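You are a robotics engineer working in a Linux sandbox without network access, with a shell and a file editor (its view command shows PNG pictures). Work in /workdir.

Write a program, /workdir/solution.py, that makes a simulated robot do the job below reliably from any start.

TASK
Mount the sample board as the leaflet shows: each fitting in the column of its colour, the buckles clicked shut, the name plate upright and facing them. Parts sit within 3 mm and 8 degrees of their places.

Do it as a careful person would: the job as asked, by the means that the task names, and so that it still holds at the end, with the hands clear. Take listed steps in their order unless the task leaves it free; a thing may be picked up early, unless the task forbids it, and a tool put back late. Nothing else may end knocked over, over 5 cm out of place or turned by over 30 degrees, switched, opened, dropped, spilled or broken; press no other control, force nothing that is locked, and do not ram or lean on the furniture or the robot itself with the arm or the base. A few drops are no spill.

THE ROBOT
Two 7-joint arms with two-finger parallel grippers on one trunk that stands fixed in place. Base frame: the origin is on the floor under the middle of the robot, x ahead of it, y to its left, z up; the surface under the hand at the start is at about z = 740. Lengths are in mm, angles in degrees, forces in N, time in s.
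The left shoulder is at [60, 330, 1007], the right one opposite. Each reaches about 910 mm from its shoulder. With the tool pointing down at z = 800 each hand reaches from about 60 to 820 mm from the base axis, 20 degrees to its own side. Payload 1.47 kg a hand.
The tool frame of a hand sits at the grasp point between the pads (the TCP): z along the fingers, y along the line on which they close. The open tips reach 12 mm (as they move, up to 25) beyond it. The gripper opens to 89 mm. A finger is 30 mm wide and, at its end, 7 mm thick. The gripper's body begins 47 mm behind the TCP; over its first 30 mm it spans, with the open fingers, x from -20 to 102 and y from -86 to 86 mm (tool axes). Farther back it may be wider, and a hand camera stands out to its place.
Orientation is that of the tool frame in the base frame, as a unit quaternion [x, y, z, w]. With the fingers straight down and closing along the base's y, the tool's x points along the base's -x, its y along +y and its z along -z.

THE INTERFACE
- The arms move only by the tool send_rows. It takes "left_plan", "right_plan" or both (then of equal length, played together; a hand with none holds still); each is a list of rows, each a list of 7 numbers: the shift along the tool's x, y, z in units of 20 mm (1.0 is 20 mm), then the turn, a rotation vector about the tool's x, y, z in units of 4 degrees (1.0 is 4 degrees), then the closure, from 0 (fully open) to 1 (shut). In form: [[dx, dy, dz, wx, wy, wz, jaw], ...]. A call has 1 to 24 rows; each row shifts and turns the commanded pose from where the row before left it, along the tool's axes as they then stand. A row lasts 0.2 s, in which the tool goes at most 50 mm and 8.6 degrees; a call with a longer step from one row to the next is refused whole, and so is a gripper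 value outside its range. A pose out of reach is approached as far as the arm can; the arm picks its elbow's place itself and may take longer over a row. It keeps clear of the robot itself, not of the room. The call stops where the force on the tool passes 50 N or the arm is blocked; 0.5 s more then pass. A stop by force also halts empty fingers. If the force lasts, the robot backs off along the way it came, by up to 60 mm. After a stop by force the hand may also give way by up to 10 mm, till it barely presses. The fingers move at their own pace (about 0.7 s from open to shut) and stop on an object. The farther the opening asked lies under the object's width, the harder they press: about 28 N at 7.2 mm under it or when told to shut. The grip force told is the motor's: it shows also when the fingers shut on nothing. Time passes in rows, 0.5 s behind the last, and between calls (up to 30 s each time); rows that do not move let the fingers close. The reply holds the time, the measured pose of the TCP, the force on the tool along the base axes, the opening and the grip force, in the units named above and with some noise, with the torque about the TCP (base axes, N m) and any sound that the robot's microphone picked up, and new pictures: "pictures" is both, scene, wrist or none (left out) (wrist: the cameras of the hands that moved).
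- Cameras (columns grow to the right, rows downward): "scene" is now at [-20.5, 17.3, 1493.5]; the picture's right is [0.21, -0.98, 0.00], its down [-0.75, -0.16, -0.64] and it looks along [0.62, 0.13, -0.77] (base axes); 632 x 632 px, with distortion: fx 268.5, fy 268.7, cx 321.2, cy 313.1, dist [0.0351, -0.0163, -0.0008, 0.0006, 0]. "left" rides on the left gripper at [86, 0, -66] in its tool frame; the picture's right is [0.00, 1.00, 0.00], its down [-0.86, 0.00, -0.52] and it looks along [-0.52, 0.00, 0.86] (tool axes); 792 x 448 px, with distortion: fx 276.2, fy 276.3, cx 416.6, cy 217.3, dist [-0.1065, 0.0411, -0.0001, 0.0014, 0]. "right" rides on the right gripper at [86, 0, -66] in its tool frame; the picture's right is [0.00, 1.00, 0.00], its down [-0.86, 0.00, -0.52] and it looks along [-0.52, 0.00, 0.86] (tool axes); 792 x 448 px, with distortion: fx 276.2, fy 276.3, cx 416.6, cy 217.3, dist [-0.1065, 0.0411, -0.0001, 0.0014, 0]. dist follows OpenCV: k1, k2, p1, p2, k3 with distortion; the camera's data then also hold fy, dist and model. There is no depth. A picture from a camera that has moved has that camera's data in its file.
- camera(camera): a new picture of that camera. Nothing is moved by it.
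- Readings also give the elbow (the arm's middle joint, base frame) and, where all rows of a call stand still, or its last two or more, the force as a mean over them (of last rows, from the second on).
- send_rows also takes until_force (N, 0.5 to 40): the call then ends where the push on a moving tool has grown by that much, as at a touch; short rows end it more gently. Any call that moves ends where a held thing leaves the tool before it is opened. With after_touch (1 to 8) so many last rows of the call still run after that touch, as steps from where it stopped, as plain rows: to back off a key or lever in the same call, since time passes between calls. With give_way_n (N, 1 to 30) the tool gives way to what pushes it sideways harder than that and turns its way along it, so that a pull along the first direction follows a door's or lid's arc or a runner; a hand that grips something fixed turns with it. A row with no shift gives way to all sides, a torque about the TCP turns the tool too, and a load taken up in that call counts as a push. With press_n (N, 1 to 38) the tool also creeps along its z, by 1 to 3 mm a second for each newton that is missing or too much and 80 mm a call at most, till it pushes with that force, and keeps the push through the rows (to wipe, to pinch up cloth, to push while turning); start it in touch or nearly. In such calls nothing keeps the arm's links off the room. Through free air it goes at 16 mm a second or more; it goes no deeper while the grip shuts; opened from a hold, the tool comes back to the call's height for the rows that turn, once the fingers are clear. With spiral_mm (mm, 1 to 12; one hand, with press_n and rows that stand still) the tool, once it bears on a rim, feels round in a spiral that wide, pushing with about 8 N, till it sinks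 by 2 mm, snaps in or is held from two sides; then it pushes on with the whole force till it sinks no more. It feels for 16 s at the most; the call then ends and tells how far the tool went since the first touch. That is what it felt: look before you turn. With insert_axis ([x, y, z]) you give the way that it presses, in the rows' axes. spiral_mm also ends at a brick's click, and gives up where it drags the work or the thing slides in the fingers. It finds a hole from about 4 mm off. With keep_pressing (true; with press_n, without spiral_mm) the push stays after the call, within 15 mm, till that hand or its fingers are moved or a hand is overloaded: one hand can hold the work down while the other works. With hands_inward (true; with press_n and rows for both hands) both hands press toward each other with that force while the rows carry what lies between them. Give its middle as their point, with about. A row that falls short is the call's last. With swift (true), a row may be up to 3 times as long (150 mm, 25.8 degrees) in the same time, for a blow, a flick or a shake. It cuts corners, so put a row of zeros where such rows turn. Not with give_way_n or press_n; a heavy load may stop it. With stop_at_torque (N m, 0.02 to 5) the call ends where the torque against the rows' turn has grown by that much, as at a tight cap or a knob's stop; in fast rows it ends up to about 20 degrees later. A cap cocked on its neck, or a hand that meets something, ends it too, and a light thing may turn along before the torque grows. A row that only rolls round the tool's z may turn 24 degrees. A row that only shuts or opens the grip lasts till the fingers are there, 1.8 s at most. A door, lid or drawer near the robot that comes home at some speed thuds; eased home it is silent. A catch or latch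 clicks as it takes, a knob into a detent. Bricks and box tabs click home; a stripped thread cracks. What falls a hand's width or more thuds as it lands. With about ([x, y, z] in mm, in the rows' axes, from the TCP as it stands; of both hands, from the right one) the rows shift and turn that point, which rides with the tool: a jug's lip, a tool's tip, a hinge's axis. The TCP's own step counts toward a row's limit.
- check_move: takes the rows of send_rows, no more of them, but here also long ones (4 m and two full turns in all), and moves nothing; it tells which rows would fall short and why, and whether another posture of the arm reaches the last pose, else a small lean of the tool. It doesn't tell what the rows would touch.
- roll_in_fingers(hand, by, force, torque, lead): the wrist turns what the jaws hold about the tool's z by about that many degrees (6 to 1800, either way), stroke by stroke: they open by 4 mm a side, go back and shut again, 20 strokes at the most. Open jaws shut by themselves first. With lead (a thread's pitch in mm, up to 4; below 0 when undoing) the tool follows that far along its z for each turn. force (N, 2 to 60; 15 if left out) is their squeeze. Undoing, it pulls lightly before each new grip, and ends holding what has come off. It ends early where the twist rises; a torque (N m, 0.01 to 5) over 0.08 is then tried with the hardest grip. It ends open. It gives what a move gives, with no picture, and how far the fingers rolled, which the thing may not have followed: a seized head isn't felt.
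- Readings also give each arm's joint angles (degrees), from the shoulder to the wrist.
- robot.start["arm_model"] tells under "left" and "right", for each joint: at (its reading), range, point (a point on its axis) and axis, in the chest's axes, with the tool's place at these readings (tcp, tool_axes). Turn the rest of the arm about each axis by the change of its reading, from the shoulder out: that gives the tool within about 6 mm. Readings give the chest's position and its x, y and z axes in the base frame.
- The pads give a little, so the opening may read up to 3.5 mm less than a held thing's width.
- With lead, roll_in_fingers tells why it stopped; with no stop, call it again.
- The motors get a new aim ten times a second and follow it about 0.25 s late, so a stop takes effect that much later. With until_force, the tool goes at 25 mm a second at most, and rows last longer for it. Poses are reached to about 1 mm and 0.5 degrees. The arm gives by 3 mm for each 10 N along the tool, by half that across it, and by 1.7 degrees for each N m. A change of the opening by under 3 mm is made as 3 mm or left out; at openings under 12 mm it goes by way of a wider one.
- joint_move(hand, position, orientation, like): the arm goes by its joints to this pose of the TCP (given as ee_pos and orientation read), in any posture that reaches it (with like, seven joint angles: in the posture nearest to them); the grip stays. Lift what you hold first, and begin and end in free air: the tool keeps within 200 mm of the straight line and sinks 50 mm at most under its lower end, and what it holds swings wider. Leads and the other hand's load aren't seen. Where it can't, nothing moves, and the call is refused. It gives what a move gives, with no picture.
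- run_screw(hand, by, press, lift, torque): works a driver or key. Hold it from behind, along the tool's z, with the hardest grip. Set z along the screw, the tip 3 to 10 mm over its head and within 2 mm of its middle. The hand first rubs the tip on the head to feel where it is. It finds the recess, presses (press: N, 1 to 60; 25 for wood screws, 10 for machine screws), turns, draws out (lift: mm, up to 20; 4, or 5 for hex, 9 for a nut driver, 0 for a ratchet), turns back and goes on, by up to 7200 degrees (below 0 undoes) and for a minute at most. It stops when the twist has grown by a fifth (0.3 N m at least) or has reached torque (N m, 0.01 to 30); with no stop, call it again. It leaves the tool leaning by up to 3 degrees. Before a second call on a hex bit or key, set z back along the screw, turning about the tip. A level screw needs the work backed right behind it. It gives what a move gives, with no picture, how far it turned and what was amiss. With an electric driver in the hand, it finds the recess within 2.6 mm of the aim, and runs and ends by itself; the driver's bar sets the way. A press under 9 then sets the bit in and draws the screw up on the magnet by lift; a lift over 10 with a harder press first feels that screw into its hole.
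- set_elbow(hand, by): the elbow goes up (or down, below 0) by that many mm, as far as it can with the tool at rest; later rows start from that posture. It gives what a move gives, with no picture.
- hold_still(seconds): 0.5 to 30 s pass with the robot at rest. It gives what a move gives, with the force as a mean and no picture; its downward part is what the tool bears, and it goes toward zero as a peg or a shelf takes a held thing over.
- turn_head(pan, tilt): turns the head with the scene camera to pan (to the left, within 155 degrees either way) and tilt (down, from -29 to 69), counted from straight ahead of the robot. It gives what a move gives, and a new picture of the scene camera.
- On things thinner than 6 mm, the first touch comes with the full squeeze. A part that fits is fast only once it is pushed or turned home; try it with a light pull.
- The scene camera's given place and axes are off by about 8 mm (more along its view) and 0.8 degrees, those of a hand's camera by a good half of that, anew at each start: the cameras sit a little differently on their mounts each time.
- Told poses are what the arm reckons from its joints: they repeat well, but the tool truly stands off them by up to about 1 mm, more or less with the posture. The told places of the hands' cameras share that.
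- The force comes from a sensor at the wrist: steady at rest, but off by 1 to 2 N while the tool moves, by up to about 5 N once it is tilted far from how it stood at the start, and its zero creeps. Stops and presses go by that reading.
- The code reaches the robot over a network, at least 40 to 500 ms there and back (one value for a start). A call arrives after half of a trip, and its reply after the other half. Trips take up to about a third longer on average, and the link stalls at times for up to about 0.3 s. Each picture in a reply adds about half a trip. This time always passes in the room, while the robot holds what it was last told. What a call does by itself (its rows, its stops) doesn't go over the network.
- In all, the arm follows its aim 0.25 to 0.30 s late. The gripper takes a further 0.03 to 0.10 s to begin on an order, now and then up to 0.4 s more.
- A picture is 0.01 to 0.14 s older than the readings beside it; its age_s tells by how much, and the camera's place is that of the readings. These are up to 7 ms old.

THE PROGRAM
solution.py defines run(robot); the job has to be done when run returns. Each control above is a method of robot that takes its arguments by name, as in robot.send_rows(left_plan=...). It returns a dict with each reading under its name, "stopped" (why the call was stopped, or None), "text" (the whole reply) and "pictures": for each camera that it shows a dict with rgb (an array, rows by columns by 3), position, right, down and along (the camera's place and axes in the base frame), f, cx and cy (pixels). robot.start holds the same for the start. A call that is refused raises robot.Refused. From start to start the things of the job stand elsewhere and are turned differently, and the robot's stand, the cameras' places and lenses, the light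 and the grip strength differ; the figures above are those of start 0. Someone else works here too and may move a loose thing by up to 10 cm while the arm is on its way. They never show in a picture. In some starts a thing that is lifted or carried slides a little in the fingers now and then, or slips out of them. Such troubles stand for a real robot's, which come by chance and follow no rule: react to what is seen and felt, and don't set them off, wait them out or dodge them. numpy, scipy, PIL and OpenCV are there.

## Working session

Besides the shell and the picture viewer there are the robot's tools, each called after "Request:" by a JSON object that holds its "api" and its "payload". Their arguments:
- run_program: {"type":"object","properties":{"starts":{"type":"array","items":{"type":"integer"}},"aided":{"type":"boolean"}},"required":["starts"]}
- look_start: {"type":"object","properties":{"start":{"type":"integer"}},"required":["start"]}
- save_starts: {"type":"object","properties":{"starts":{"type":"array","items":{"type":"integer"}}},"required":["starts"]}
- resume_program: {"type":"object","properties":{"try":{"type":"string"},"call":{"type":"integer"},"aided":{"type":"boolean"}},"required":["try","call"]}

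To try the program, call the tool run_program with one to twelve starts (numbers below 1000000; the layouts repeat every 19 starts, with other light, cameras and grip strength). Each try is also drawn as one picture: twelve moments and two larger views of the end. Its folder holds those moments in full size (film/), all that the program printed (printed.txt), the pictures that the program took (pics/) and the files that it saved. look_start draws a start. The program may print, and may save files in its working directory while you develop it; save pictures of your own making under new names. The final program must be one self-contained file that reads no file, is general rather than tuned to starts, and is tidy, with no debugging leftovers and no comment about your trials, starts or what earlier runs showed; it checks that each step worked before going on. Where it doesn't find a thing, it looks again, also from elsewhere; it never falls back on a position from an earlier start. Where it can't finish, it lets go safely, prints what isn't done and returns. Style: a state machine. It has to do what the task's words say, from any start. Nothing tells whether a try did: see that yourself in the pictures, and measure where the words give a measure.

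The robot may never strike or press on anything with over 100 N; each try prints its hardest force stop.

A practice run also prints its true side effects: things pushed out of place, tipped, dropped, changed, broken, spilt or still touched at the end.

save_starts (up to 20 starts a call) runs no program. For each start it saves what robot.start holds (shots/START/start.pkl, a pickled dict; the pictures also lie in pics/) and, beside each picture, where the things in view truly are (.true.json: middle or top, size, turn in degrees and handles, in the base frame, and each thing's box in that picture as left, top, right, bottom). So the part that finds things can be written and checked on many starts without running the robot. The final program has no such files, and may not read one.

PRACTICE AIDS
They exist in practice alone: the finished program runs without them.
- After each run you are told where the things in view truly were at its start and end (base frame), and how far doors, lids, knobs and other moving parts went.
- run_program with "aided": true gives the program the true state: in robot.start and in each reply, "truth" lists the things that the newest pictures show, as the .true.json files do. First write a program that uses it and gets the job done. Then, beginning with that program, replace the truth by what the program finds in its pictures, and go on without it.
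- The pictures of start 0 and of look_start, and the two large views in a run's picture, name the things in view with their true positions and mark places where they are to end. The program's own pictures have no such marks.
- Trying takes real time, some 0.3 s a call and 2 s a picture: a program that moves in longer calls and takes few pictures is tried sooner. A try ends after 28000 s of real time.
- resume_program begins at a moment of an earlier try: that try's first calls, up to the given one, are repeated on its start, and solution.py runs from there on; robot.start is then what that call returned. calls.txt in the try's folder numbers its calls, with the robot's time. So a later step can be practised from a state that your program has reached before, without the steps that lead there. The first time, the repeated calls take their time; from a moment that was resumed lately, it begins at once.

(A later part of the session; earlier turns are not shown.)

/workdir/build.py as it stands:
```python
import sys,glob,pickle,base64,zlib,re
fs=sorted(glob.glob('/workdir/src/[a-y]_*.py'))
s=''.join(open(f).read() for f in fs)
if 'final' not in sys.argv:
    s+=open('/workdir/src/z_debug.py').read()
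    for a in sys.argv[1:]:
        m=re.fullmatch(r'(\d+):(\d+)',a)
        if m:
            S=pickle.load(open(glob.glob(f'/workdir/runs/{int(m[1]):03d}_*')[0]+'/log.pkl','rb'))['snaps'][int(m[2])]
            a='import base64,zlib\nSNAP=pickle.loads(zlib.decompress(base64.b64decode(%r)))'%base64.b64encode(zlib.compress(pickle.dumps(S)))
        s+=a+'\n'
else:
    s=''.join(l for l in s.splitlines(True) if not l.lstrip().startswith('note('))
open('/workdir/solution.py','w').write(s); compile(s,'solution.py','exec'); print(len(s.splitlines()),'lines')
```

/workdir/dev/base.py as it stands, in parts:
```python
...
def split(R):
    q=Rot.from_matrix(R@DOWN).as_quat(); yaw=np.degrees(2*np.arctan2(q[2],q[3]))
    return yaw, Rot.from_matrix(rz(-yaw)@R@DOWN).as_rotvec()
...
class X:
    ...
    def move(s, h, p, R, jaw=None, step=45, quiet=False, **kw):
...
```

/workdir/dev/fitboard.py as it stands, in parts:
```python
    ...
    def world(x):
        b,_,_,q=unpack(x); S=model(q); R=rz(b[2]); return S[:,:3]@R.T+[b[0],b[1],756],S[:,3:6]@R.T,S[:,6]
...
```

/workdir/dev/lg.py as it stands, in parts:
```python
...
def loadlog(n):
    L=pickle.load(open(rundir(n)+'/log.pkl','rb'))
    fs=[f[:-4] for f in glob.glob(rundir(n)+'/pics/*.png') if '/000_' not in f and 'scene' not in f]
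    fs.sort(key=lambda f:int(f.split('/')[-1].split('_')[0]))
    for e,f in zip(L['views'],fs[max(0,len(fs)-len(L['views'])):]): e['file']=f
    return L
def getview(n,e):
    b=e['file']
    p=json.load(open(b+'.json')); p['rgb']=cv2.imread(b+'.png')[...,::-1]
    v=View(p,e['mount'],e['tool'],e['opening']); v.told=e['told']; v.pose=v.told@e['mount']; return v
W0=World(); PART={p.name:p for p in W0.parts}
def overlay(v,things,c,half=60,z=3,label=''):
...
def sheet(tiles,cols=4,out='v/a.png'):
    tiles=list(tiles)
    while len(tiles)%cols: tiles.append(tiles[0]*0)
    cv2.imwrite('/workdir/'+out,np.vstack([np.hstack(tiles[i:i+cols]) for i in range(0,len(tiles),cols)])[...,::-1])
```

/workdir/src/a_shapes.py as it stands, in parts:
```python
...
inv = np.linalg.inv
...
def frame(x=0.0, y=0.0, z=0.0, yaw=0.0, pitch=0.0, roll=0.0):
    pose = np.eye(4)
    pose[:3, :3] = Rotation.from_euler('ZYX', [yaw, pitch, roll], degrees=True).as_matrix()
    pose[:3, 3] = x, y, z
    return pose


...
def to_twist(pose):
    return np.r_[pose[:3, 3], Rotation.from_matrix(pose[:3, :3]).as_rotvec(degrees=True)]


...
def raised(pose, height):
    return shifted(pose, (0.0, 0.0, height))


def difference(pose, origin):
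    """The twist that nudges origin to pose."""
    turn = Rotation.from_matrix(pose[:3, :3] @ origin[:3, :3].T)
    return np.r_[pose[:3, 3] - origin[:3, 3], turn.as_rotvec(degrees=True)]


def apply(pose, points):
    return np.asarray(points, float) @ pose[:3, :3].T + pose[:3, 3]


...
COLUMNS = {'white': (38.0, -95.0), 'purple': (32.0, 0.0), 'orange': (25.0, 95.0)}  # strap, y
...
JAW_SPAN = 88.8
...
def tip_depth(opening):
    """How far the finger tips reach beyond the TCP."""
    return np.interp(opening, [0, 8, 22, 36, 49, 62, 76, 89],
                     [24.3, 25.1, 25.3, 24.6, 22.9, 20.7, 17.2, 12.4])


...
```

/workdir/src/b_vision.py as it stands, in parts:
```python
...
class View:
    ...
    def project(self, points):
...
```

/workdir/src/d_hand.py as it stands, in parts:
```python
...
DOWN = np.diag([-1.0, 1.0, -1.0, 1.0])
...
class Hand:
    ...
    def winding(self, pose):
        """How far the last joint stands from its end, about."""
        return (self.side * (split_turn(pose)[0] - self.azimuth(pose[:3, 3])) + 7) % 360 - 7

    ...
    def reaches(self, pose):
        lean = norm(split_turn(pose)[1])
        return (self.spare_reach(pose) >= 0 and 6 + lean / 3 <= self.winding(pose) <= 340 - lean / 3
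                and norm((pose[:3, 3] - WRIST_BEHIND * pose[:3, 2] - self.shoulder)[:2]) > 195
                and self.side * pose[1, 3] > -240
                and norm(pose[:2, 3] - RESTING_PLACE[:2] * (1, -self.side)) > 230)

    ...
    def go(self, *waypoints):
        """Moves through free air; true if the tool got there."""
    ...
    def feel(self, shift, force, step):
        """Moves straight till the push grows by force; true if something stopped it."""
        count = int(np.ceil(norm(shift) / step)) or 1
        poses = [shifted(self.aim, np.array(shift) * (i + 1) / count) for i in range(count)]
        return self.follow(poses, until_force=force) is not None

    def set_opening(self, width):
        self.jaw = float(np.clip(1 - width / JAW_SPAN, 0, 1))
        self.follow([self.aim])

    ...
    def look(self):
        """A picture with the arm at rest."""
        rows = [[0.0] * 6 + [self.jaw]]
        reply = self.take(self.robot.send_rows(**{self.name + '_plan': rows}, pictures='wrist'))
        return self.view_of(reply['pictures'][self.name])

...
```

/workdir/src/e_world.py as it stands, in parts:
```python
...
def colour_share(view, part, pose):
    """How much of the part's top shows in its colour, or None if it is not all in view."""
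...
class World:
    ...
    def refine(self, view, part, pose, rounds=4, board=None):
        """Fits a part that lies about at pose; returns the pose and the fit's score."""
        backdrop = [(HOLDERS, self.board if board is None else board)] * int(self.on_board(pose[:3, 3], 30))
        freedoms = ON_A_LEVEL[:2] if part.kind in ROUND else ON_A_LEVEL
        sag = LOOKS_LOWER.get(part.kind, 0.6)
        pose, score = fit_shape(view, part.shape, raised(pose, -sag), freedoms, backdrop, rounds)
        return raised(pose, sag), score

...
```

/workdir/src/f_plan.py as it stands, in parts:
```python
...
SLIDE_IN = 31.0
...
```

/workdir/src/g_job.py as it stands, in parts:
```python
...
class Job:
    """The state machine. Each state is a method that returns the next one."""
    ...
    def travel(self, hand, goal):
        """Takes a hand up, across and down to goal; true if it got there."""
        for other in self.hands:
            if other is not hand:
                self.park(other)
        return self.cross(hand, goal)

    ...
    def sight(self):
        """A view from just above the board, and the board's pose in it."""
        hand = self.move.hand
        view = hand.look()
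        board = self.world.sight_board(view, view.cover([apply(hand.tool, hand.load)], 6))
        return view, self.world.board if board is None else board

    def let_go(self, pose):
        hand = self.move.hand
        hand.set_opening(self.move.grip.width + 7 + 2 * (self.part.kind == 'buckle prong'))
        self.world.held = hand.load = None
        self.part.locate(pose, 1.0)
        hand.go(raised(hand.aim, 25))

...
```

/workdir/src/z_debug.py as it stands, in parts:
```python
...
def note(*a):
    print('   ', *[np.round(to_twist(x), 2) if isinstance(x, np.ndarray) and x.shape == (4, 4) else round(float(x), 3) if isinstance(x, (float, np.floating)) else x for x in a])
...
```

```bash
cd /workdir && cat runs/010_start0/printed.txt | tail -50; ls runs/010_start0 runs/010_start0/pics | tail -30; tail -5 runs/010_start0/calls.txt
```

```text
[613-616] t=1274 cpu=0.2 approach white buckle prong left J=[1, -4, 8, 143, 0, 40, -169]
    plan mounts cost 0.18 gripyaw 0 pitch 0 open 60.0 facing 0.0 None
[616-618] t=1280 cpu=0.2 search white buckle prong left J=[4, -12, 2, 132, 0, 59, 35]
[618-620] t=1287 cpu=0.1 approach white buckle prong left J=[12, -4, -3, 143, 0, 40, -168]
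    plan mounts cost 0.647 gripyaw 0 pitch 0 open 60.0 facing 0.0 [471.71 270.36 740.     0.     0.     3.11]
    grasped 45.9 46.0 [ 0.01 -0.11  0.   -0.   -0.    0.22] [ 0.45 -0.08  0.18 -0.22 -0.35  0.22] [-0.2  0.2  3.6]
     
[620-624] t=1294 cpu=0.0 grasp white buckle prong left J=[11, 9, -2, 146, 1, 25, -169]
[624-628] t=1299 cpu=0.0 carry white buckle prong left J=[38, 26, 3, 112, -2, 42, -137]
    board [-7.25  0.69  0.42 -0.02 -0.04  0.4 ] 0.979
    housing [ 1.02 -0.18 -0.   -0.    0.    0.16] 0.822
    down [ 0.2   0.01  0.83 -0.09  0.03  0.2 ] [0.6 0.3 1.1]
    0 [-29.1    0.08   0.61] aim -29.398 [0.42, 0.19, 0.92] 45.9 []
    1 [-27.6   -0.22   0.71] aim -27.798 [0.44, 0.2, 0.81] 45.9 []
    2 [-25.8   -0.02   0.81] aim -26.199 [0.45, 0.32, 0.79] 45.9 []
    3 [-24.6   -0.62   0.91] aim -24.599 [0.49, 0.29, 0.67] 45.9 []
    4 [-22.5   -0.32   0.71] aim -22.999 [0.48, 0.33, 0.73] 45.9 []
    5 [-21.5   -0.22   1.01] aim -21.399 [0.47, 0.32, 0.72] 45.9 []
    6 [-19.6    0.28   0.81] aim -19.799 [0.53, 0.22, 0.66] 45.9 []
    7 [-18.4   -0.52   0.91] aim -18.199 [0.43, 0.2, 0.67] 45.9 []
    8 [-16.5   -0.02   0.71] aim -16.599 [0.35, 0.27, 0.62] 45.9 []
    9 [-15.5    0.08   0.81] aim -14.999 [0.49, 0.24, 0.72] 45.9 []
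    10 [-13.    -0.12   0.81] aim -13.399 [0.52, 0.13, 0.67] 45.9 []
    11 [-12.2    0.08   0.71] aim -11.799 [0.63, 0.2, 0.68] 45.9 []
    12 [-10.    -0.52   0.71] aim -10.199 [0.53, 0.26, 0.66] 45.9 []
    13 [-9.   -0.42  0.71] aim -8.6 [0.49, 0.29, 0.69] 45.9 []
    14 [-7.   -0.22  0.61] aim -7.0 [0.54, 0.19, 0.75] 45.9 []
    15 [-5.6   0.18  0.61] aim -5.4 [0.55, 0.09, 0.75] 45.9 []
    16 [-3.3   0.38  0.61] aim -3.8 [0.57, 0.23, 0.72] 45.9 []
    17 [-2.3   0.08  0.71] aim -2.2 [0.54, 0.2, 0.66] 45.9 []
    18 [-1.7  -0.32  0.61] aim -0.6 [-1.97, 0.03, 0.27] 45.9 []
    19 [-1.5  -0.52  0.21] aim 1.0 [-4.98, 0.26, 1.28] 45.9 []
    20 [-0.3  -0.42  0.51] aim 2.6 [-4.58, -0.1, 0.67] 45.9 []
    21 [ 1.7  -0.62  0.71] aim 4.2 [-4.73, -0.08, 0.66] 45.9 []
    22 [ 2.6  -0.82  0.41] aim 5.8 [-5.23, -0.01, 0.98] 45.9 []
    23 [ 4.6  -1.12  0.61] aim 7.4 [-4.94, 0.08, 0.95] 45.9 []
    24 [ 6.5  -0.82  0.61] aim 8.999 [-4.74, -0.31, 0.54] 45.9 []
    25 [ 7.8  -1.12  0.21] aim 10.599 [-5.17, -0.18, 0.98] 45.9 []
    26 [10.   -1.02  0.11] aim 12.199 [-4.97, -0.27, 1.02] 45.9 []
    27 [11.4  -1.22  0.41] aim 13.799 [-4.82, -0.26, 0.62] 45.9 []
    28 [12.5  -1.32  0.51] aim 15.399 [-4.71, -0.32, 0.6] 45.9 []
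    29 [14.2  -1.02  0.41] aim 16.999 [-4.57, -0.76, 0.44] 45.9 []
    board [11.64 -0.06  0.49 -0.02 -0.1   2.91] 1.0
[628-692] t=1366 cpu=1.0 slide_in white buckle prong left J=[36, 33, 3, 104, -2, 43, -139]
runs/010_start0:
calls.txt
film
film.png
log.pkl
pics
printed.txt
solution.py

runs/010_start0/pics:
675_left.json
675_left.png
678_left.json
678_left.png
680_left.json
680_left.png
682_left.json
682_left.png
686_left.json
686_left.png
691_left.json
691_left.png
755_left.json
755_left.png
688 1362.0 s send_rows
689 1363.1 s send_rows
690 1364.0 s send_rows
691 1365.2 s send_rows
692 1366.1 s send_rows
```

View /workdir/v/a.png

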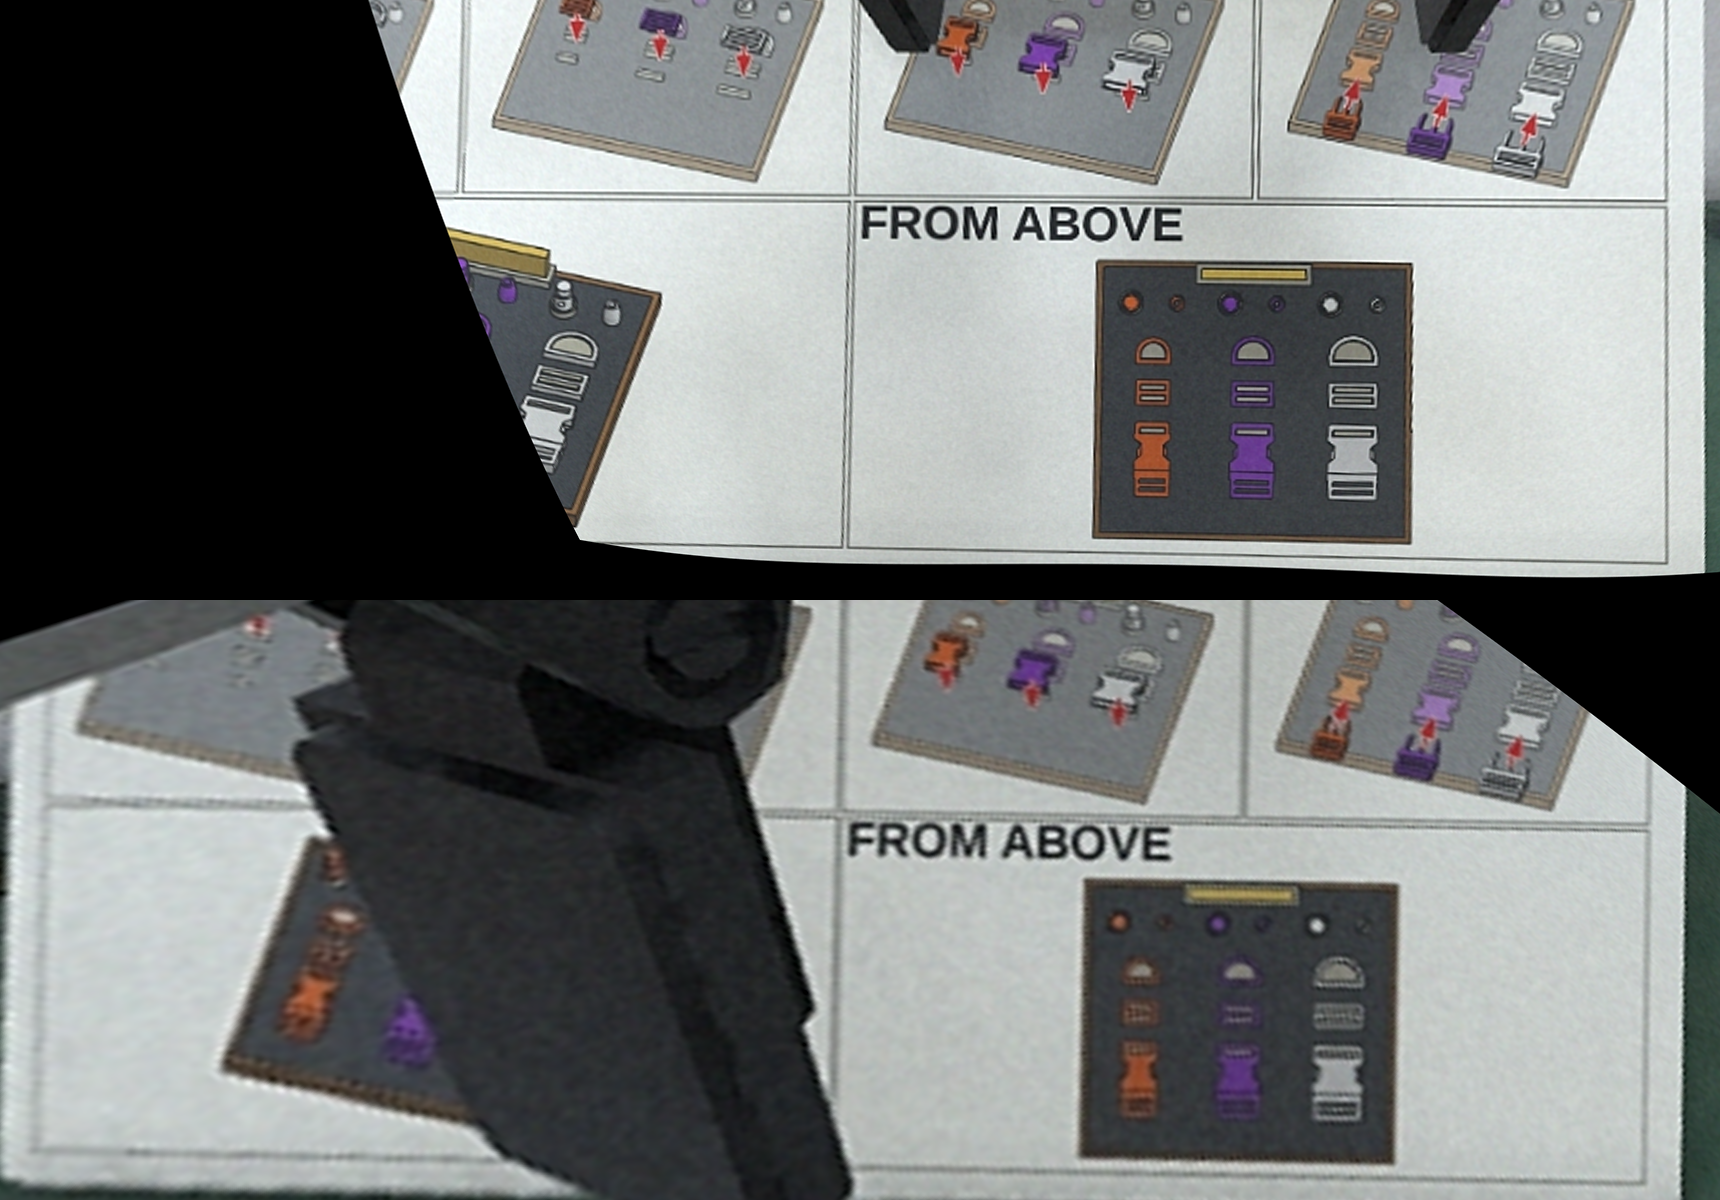

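```bash
cd /workdir && cat > dev/x_plug.py <<'EOF'
def slide_in(self):
    part, hand = self.part, self.move.hand
    view, board = self.sight()
    housing = next(p for p in self.world.parts if p.kind == 'buckle housing' and p.colour == part.colour)
    seen, score = self.world.refine(view, housing, board @ inv(self.world.board) @ housing.pose, 5, board)
    note('housing', to_twist(inv(board @ housing.place) @ seen), score)
    goal = seen @ inv(housing.place) @ part.place
    tool = goal @ frame(-SLIDE_IN) @ inv(self.held)
    hand.go(raised(tool, 14)); hand.feel((0,0,-13),3,2)
    note('down', difference(hand.tool, tool), hand.force)
    hand.heard=''
    st=hand.feel(goal[:3,0]*(SLIDE_IN-1), 2.5, 2)
    note('slid', st, difference(hand.tool, goal @ inv(self.held)), hand.force)
    self.let_go(self.world.board @ part.place @ frame(-2))
    mid = board @ frame(-57, part.place[1,3], 0)
    opts=[mid @ frame(z=2+tip_depth(69), yaw=y) @ DOWN for y in (90,270)]
    tool=min([t for t in opts if hand.reaches(t)], key=lambda t: abs(hand.winding(t)-hand.winding(hand.aim)))
    hand.jaw=1-81/JAW_SPAN
    self.travel(hand, raised(tool, 45))
    v=hand.look()
    st=hand.feel((0,0,-45),4,3)
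    note('down2', st, difference(hand.tool, tool), hand.force, hand.opening)
    for w in (76,72,69,66,63,0):
        hand.heard=''
        hand.set_opening(w)
        note(w, hand.opening, hand.readings[hand.name+'_grip_force'], hand.force, hand.heard[:700] if w==0 else [l for l in hand.heard.split('\n') if 'click' in l])
    hand.look()
    hand.set_opening(81)
    hand.go(raised(hand.aim, 30))
    return self.verify
Job.slide_in=slide_in
def SETUP(J):
    for p in J.world.parts:
        if p.name in('orange buckle housing','orange buckle prong'): J.attempts[p]=99
EOF
python build.py 7:613 "$(cat dev/x_plug.py)"
```

```text
1971 lines
```

Request:
{"api": "resume_program", "payload": {"try": "007_start0", "call": 613, "aided": true}}

```text
start 0: the program ran to its end; ended at 1411 s after 72 calls; force stops 0; side effects: none; picture: runs/011_start0/film.png
truly, at the start (base frame, mm): orange buckle housing middle [477.0, 431.0, 746.0], turned -107.0 degrees; orange strap slider middle [426.0, 332.0, 744.0], turned 161.0 degrees; orange strap ring middle [668.0, 524.0, 744.0], turned -119.0 degrees; orange barrel lock middle [507.0, -223.0, 755.0], turned -119.0 degrees; orange cord end middle [534.0, -317.0, 749.0], turned -10.0 degrees; purple buckle housing middle [579.0, -135.0, 746.0], turned -106.0 degrees; purple strap slider middle [737.0, 325.0, 744.0], turned 31.0 degrees; purple strap ring middle [595.0, 542.0, 744.0], turned 32.0 degrees; purple barrel lock middle [416.0, 3.0, 755.0], turned -158.0 degrees; purple cord end middle [553.0, -282.0, 749.0], turned 176.0 degrees; white buckle housing middle [528.0, 351.0, 746.0], turned -81.0 degrees; white strap slider middle [597.0, -217.0, 744.0], turned -152.0 degrees; white strap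 ring middle [463.0, 551.0, 744.0], turned -149.0 degrees; white barrel lock middle [762.0, -338.0, 755.0], turned 156.0 degrees; white cord end middle [596.0, 271.0, 749.0], turned -1.0 degrees; name plate middle [736.0, -223.0, 756.0], turned 167.0 degrees
truly, at the end (base frame, mm): orange buckle housing middle [477.0, 431.0, 746.0], turned -107.0 degrees; orange strap slider middle [587.0, 164.0, 760.0], turned 90.0 degrees; orange strap ring middle [627.0, 164.0, 760.0], turned -90.0 degrees; orange barrel lock middle [673.0, 187.0, 771.0], turned -91.0 degrees; orange cord end middle [673.0, 143.0, 765.0], turned 27.0 degrees; purple buckle housing middle [536.0, 71.0, 762.0], turned -90.0 degrees; purple strap slider middle [588.0, 70.0, 760.0], turned -90.0 degrees; purple strap ring middle [629.0, 70.0, 760.0], turned -90.0 degrees; purple barrel lock middle [673.0, 92.0, 771.0], turned 94.0 degrees; purple cord end middle [674.0, 48.0, 765.0], turned -152.0 degrees; white buckle housing middle [536.0, -25.0, 762.0], turned -90.0 degrees; white strap slider middle [588.0, -26.0, 760.0], turned -90.0 degrees; white strap ring middle [630.0, -25.0, 760.0], turned -90.0 degrees; white barrel lock middle [674.0, -3.0, 771.0], turned -89.0 degrees; white cord end middle [674.0, -47.0, 765.0], turned 47.0 degrees; name plate middle [701.0, 70.0, 773.0], turned -90.0 degrees
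1.2, 1250.0]
left joints allow
[628-648] t=1342 cpu=0.6 slide_in white buckle prong left J=[36, 32, 2, 100, -1, 48, -51]
    board [ 0.1  -0.28  0.38 -0.01  0.04  0.05] 0.927
    verify [ 0.5   0.93  0.    0.    0.   -0.11] 0.618
[648-650] t=1344 cpu=0.1 verify white buckle prong left J=[36, 30, 2, 99, -1, 50, -51]
[650-653] t=1348 cpu=0.1 approach purple buckle prong left J=[54, 36, 2, 88, -2, 57, -115]
    plan mounts cost 0.32 gripyaw 0 pitch 0 open 54.0 facing 1.0 [ 435.02 -174.15  740.      0.      0.      6.74]
    grasped 39.9 40.0 [ 0.02 -0.18 -0.   -0.    0.   -0.09] [ 0.31 -0.16  0.09  0.12 -0.11 -0.09] [0.8 0.1 0.9]
     
[653-657] t=1354 cpu=0.0 grasp purple buckle prong left J=[53, 42, 3, 90, -3, 47, -116]
[657-661] t=1361 cpu=0.0 carry purple buckle prong left J=[32, 16, 1, 127, -1, 37, -145]
    board [ 0.63 -0.22  0.14  0.01 -0.01  0.02] 1.0
    housing [ 0.24  1.09 -0.   -0.   -0.   -0.77] 0.637
    down [-0.43  0.29  0.78  0.11  0.02  0.09] [0.9 0.2 0.8]
    slid False [-1.73 -0.04  0.27  0.11  0.02 -0.03] [-0.2  0.   0.5]
    down2 False [-0.42 -0.35 -0.18 -0.01  0.17  0.03] [0.8 0.4 0.8] 80.9
    76 75.9 0.0 [0.8 0.4 0.6] []
    72 72.3 0.8 [1.  0.3 0.7] []
    69 72.3 6.8 [0.7 0.3 1.2] []
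    66 71.9 13.7 [ 0.1 -0.4  0.8] []
    SOUND 677 ['heard: snap']
    63 71.3 24.9 [1.  0.  1.5] []
    0 71.3 24.4 [ 0.8 -0.1  1.6] time_s: 1401.3
left_ee_pos: [523.7, 69.3, 777.5]
left_orientation: [0.71, -0.704, -0.001, 0.001]
left_contact_force: [0.8, -0.1, 1.6]
left_mean force: [1.0, -0.12, 1.6]
left_moment: [-0.01, 0.09, 0.0]
left_width: 71.3
left_grip_force: 24.4
left_joint angles: [29.9, 27.4, -0.7, 113.7, 0.6, 39.0, -60.6]
left_elbow: [218.0, 240.1, 1243.0]
right_ee_pos: [309.4, -398.3, 949.5]
right_orientation: [0.307, 0.952, -0.002, 0.001]
right_contact_force: [-0.3, -0.6, -0.6]
right_mean force: [-0.32, -0.5, -0.48]
right_moment: [0.09, -0.05, -0.01]
right_width: 52.8
right_grip_force: 0.1
right_joint angles: [2.4, -45.1, -15.1, 155.8, -11.8, 68.7, -148.3]
right_elbow: [-111.1, -351.2, 1250.0]
left joints allo
[661-681] t=1404 cpu=0.2 slide_in purple buckle prong left J=[30, 24, 0, 114, 0, 43, -60]
    board [ 0.4  -0.55  0.32  0.01 -0.02  0.04] 0.938
    verify [ 1.24  1.45 -0.   -0.   -0.   -0.8 ] 0.538
[681-683] t=1406 cpu=0.1 verify purple buckle prong left J=[30, 22, 0, 113, 0, 46, -60]
Not mounted: orange buckle housing, orange buckle prong
[683-685] t=1410 cpu=0.0 finish purple buckle prong left J=[-13, -43, -2, 156, -2, 68, -158]
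```

```bash
cd /workdir && grep -v "^left_\|^right_" runs/011_start0/printed.txt | cut -c1-260 | head -40; cat > dev/t8.py <<'EOF'
exec(open('/workdir/dev/lg.py').read())
L=loadlog(11)
tiles=[]
for e in L['views']:
    if e['state'] in('slide_in','verify'):
        v=getview(11,e); col=e['part'].split()[0]
        c=v.project(apply(e['board'],(-60,COLUMNS[col][1],10)))
        tiles.append(overlay(v,[],c,100,2,f"{e['call']} {e['state']}"))
        if e['truth']:
            print(e['call'],[(t['name'],t['middle']) for t in e['truth'] if 'buckle' in t['name'] and col in t['name']] if isinstance(e['truth'],list) else e['truth'].keys())
sheet(tiles,4)
EOF
python dev/t8.py
```

```text
[613-616] t=1272 cpu=0.2 approach white buckle prong left J=[1, -4, 8, 143, 1, 40, -169]
    plan mounts cost 0.18 gripyaw 0 pitch 0 open 60.0 facing 0.0 None
[616-618] t=1279 cpu=0.2 search white buckle prong left J=[4, -12, 2, 133, 0, 59, 35]
[618-620] t=1285 cpu=0.1 approach white buckle prong left J=[12, -4, -4, 143, 0, 40, -168]
    plan mounts cost 0.645 gripyaw 0 pitch 0 open 60.0 facing 0.0 [471.68 270.51 740.     0.     0.     3.17]
    grasped 45.9 46.0 [-0.05  0.82  0.   -0.   -0.    0.27] [-0.01  0.6   0.28  0.23 -0.11  0.27] [0.5 0.1 1.1]
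     
[620-624] t=1292 cpu=0.0 grasp white buckle prong left J=[12, 9, -3, 146, 1, 26, -168]
[624-628] t=1298 cpu=0.0 carry white buckle prong left J=[39, 26, 3, 112, -3, 42, -137]
    board [-7.46  0.91  0.28 -0.03 -0.06  0.39] 0.972
    housing [ 1.22 -0.21 -0.   -0.    0.   -0.08] 0.805
    down [ 0.16  0.08  0.89  0.15 -0.05 -0.12] [0.5 0.3 1.1]
    slid False [-2.04 -0.01  0.26  0.15  0.07 -0.12] [-1.   0.5  0.9]
    down2 False [ 0.2  -0.11  0.17 -0.13  0.06  0.05] [0.6 0.1 0.7] 80.9
    76 75.9 0.2 [0.7 0.2 0.8] []
    72 71.9 0.1 [0.6 0.3 0.7] []
    69 71.9 6.4 [0.6 0.2 1. ] []
    66 71.9 13.7 [0.7 0.2 0.8] []
    SOUND 644 ['heard: snap']
    63 71.0 24.1 [0.7 0.1 1.8] []
    0 71.0 24.5 [0.8 0.1 2. ] time_s: 1338.7
left joints allow
[628-648] t=1342 cpu=0.6 slide_in white buckle prong left J=[36, 32, 2, 100, -1, 48, -51]
    board [ 0.1  -0.28  0.38 -0.01  0.04  0.05] 0.927
    verify [ 0.5   0.93  0.    0.    0.   -0.11] 0.618
[648-650] t=1344 cpu=0.1 verify white buckle prong left J=[36, 30, 2, 99, -1, 50, -51]
[650-653] t=1348 cpu=0.1 approach purple buckle prong left J=[54, 36, 2, 88, -2, 57, -115]
    plan mounts cost 0.32 gripyaw 0 pitch 0 open 54.0 facing 1.0 [ 435.02 -174.15  740.      0.      0.      6.74]
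    grasped 39.9 40.0 [ 0.02 -0.18 -0.   -0.    0.   -0.09] [ 0.31 -0.16  0.09  0.12 -0.11 -0.09] [0.8 0.1 0.9]
     
[653-657] t=1354 cpu=0.0 grasp purple buckle prong left J=[53, 42, 3, 90, -3, 47, -116]
[657-661] t=1361 cpu=0.0 carry purple buckle prong left J=[32, 16, 1, 127, -1, 37, -145]
    board [ 0.63 -0.22  0.14  0.01 -0.01  0.02] 1.0
    housing [ 0.24  1.09 -0.   -0.   -0.   -0.77] 0.637
    down [-0.43  0.29  0.78  0.11  0.02  0.09] [0.9 0.2 0.8]
    slid False [-1.73 -0.04  0.27  0.11  0.02 -0.03] [-0.2  0.   0.5]
    down2 False [-0.42 -0.35 -0.18 -0.01  0.17  0.03] [0.8 0.4 0.8] 80.9
    76 75.9 0.0 [0.8 0.4 0.6] []
    72 72.3 0.8 [1.  0.3 0.7] []
    69 72.3 6.8 [0.7 0.3 1.2] []Traceback (most recent call last):
  File "/workdir/dev/t8.py", line 10, in <module>
    print(e['call'],[(t['name'],t['middle']) for t in e['truth'] if 'buckle' in t['name'] and col in t['name']] if isinstance(e['truth'],list) else e['truth'].keys())
                                ~^^^^^^^^^^
KeyError: 'middle'
```

View /workdir/v/a.png

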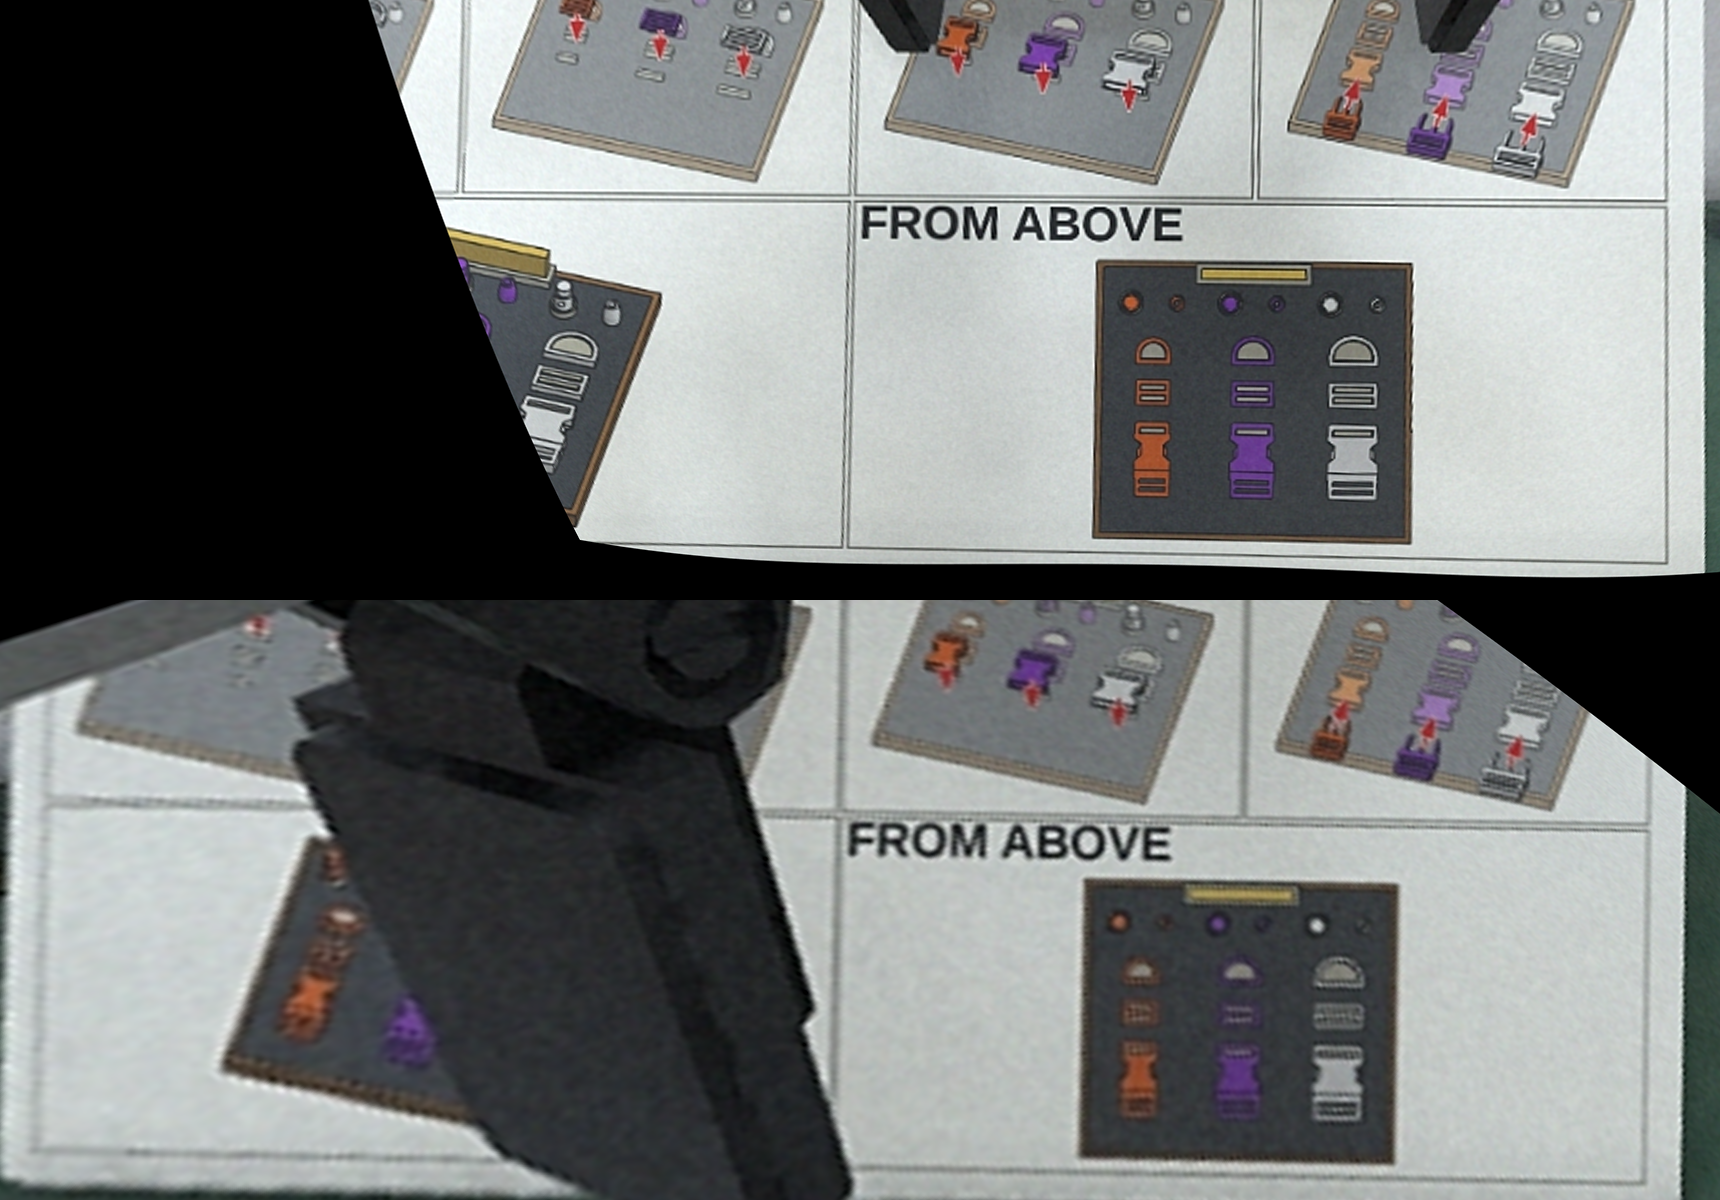

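```bash
cd /workdir && cat > dev/t8.py <<'EOF'
exec(open('/workdir/dev/lg.py').read())
L=loadlog(11)
tiles=[]
for e in L['views']:
    if e['state'] in('slide_in','verify'):
        v=getview(11,e); col=e['part'].split()[0]
        c=v.project(apply(e['board'],(-60,COLUMNS[col][1],10)))
        tiles.append(overlay(v,[],c,100,2,f"{e['call']} {e['state']}"))
        print(e['call'],[{k:t[k] for k in t if k not in('box',)} for t in e['truth'] if 'buckle' in t['name'] and col in t['name']])
sheet(tiles,4)
print(L['calls'][644][2].keys(), L['calls'][644][2].get('heard'))
EOF
python dev/t8.py | cut -c1-700
```

```text
629 [{'name': 'white buckle housing', 'centre': [537.0, -26.0, 762.0], 'size': [48.0, 12.0, 46.0], 'yaw': -90.0, 'tilt': 90, 'foot_top_z': [756.0, 768.0]}, {'name': 'white buckle prong', 'centre': [491.0, -26.0, 778.0], 'size': [48.0, 12.0, 52.0], 'yaw': -89.0, 'tilt': 90, 'foot_top_z': [772.0, 784.0]}]
638 [{'name': 'white buckle housing', 'centre': [537.0, -25.0, 762.0], 'size': [48.0, 12.0, 46.0], 'yaw': -90.0, 'tilt': 90, 'foot_top_z': [756.0, 768.0]}]
646 [{'name': 'white buckle housing', 'centre': [536.0, -25.0, 762.0], 'size': [48.0, 12.0, 46.0], 'yaw': -90.0, 'tilt': 90, 'foot_top_z': [756.0, 768.0]}]
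650 [{'name': 'white buckle housing', 'centre': [536.0, -25.0, 762.0], 'size': [48.0, 12.0, 46.0], 'yaw': -90.0, 'tilt': 90, 'foot_top_z': [756.0, 768.0]}]
662 [{'name': 'purple buckle housing', 'centre': [536.0, 71.0, 762.0], 'size': [42.0, 12.0, 46.0], 'yaw': -91.0, 'tilt': 90, 'foot_top_z': [756.0, 768.0]}]
671 [{'name': 'purple buckle housing', 'centre': [536.0, 71.0, 762.0], 'size': [42.0, 12.0, 46.0], 'yaw': -91.0, 'tilt': 90, 'foot_top_z': [756.0, 768.0]}]
679 [{'name': 'purple buckle housing', 'centre': [536.0, 71.0, 762.0], 'size': [42.0, 12.0, 46.0], 'yaw': -90.0, 'tilt': 90, 'foot_top_z': [756.0, 768.0]}]
683 [{'name': 'purple buckle housing', 'centre': [536.0, 71.0, 762.0], 'size': [42.0, 12.0, 46.0], 'yaw': -90.0, 'tilt': 90, 'foot_top_z': [756.0, 768.0]}]
dict_keys(['stopped', 'time_s', 'left_ee_pos', 'left_orientation', 'left_contact_force', 'left_mean force', 'left_moment', 'left_width', 'left_grip_force', 'left_joint angles', 'left_elbow', 'right_ee_pos', 'right_orientation', 'right_contact_force', 'right_mean force', 'right_moment', 'right_width', 'right_grip_force', 'right_joint angles', 'right_elbow', "left joints allow a turn about the tool's z of", 'chest position', 'chest axes', 'head pan, tilt', 'heard', 'hardest press of base, trunk or arm so far', 'stops so far']) snap
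```

View /workdir/v/a.png

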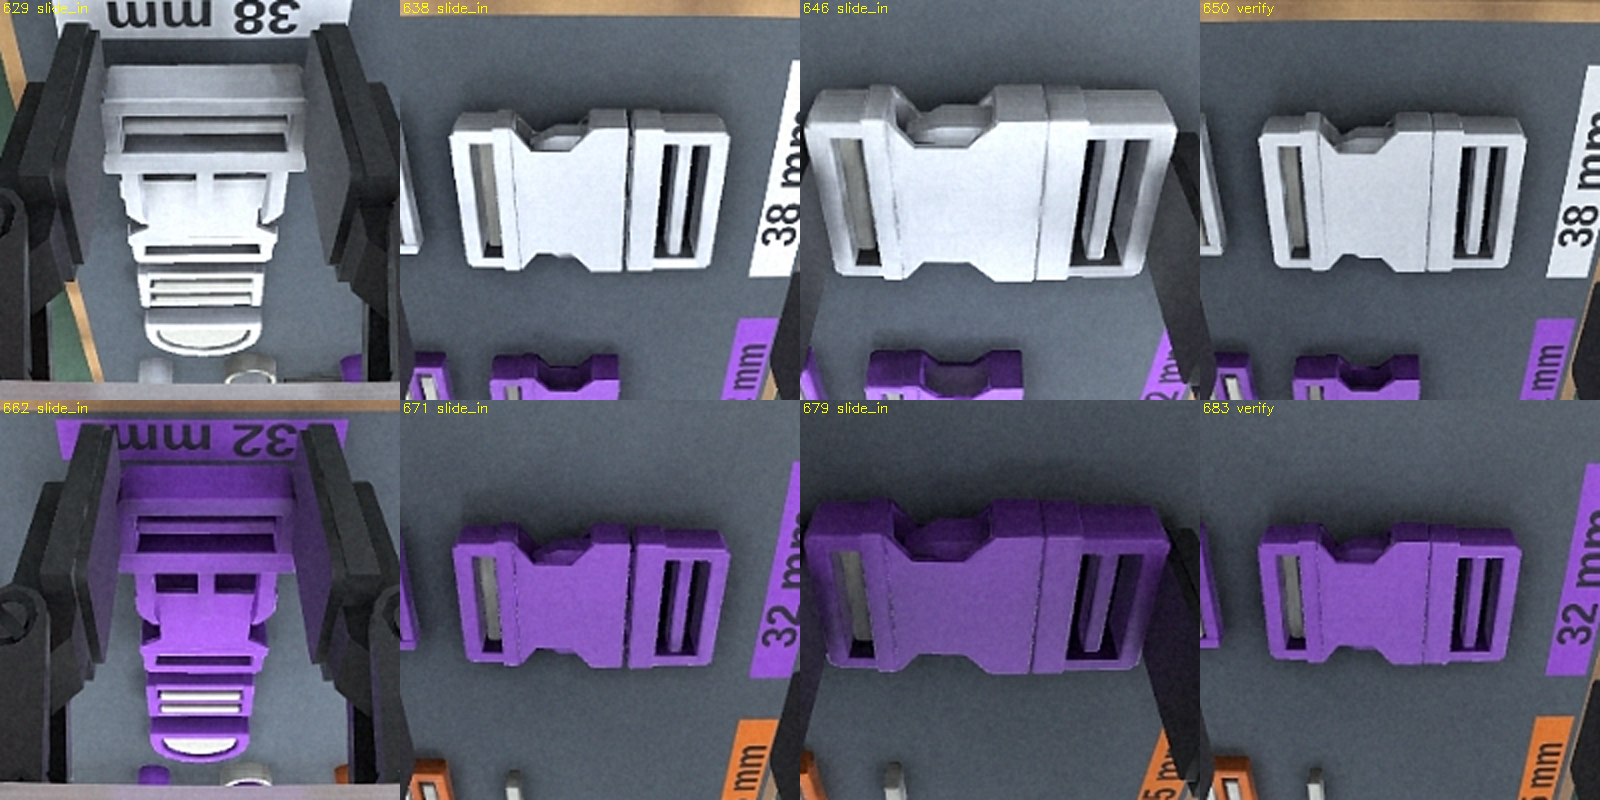

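```bash
cd /workdir && cat > dev/t9.py <<'EOF'
exec(open('/workdir/dev/lg.py').read())
L=loadlog(11)
tiles=[]
for e in L['views']:
    if e['state'] in('approach',):
        v=getview(11,e); p=PART[e['part']]; W0.board=e['board']
        p0=e['parts'][p.name][0]
        pose,score=W0.refine(v,p,p0,6)
        print(e['call'],p.name,score,colour_share(v,p,pose),difference(pose,p0), [t for t in e['truth'] if t['name']==p.name])
        tiles.append(overlay(v,[(p.shape,p0),(p.shape,pose)],v.project(p0[:3,3]),70,3,f"{e['call']} {e['state']}"))
sheet(tiles,3)
EOF
python dev/t9.py | cut -c1-400
```

```text
616 white buckle prong 0.9695093371902059 0.19225384974335044 [0.02 0.12 0.   0.   0.   0.45] []
620 white buckle prong 0.9703794422954457 0.6943252265140677 [0.99 0.15 0.   0.   0.   0.32] []
653 purple buckle prong 0.9493214611967399 0.9726603575184016 [ 0.73  1.92  0.    0.    0.   -1.07] [{'name': 'purple buckle prong', 'centre': [435.0, -175.0, 746.0], 'size': [42.0, 12.0, 52.0], 'yaw': -83.0, 'tilt': 90, 'foot_top_z': [740.0, 752.0]}]
```

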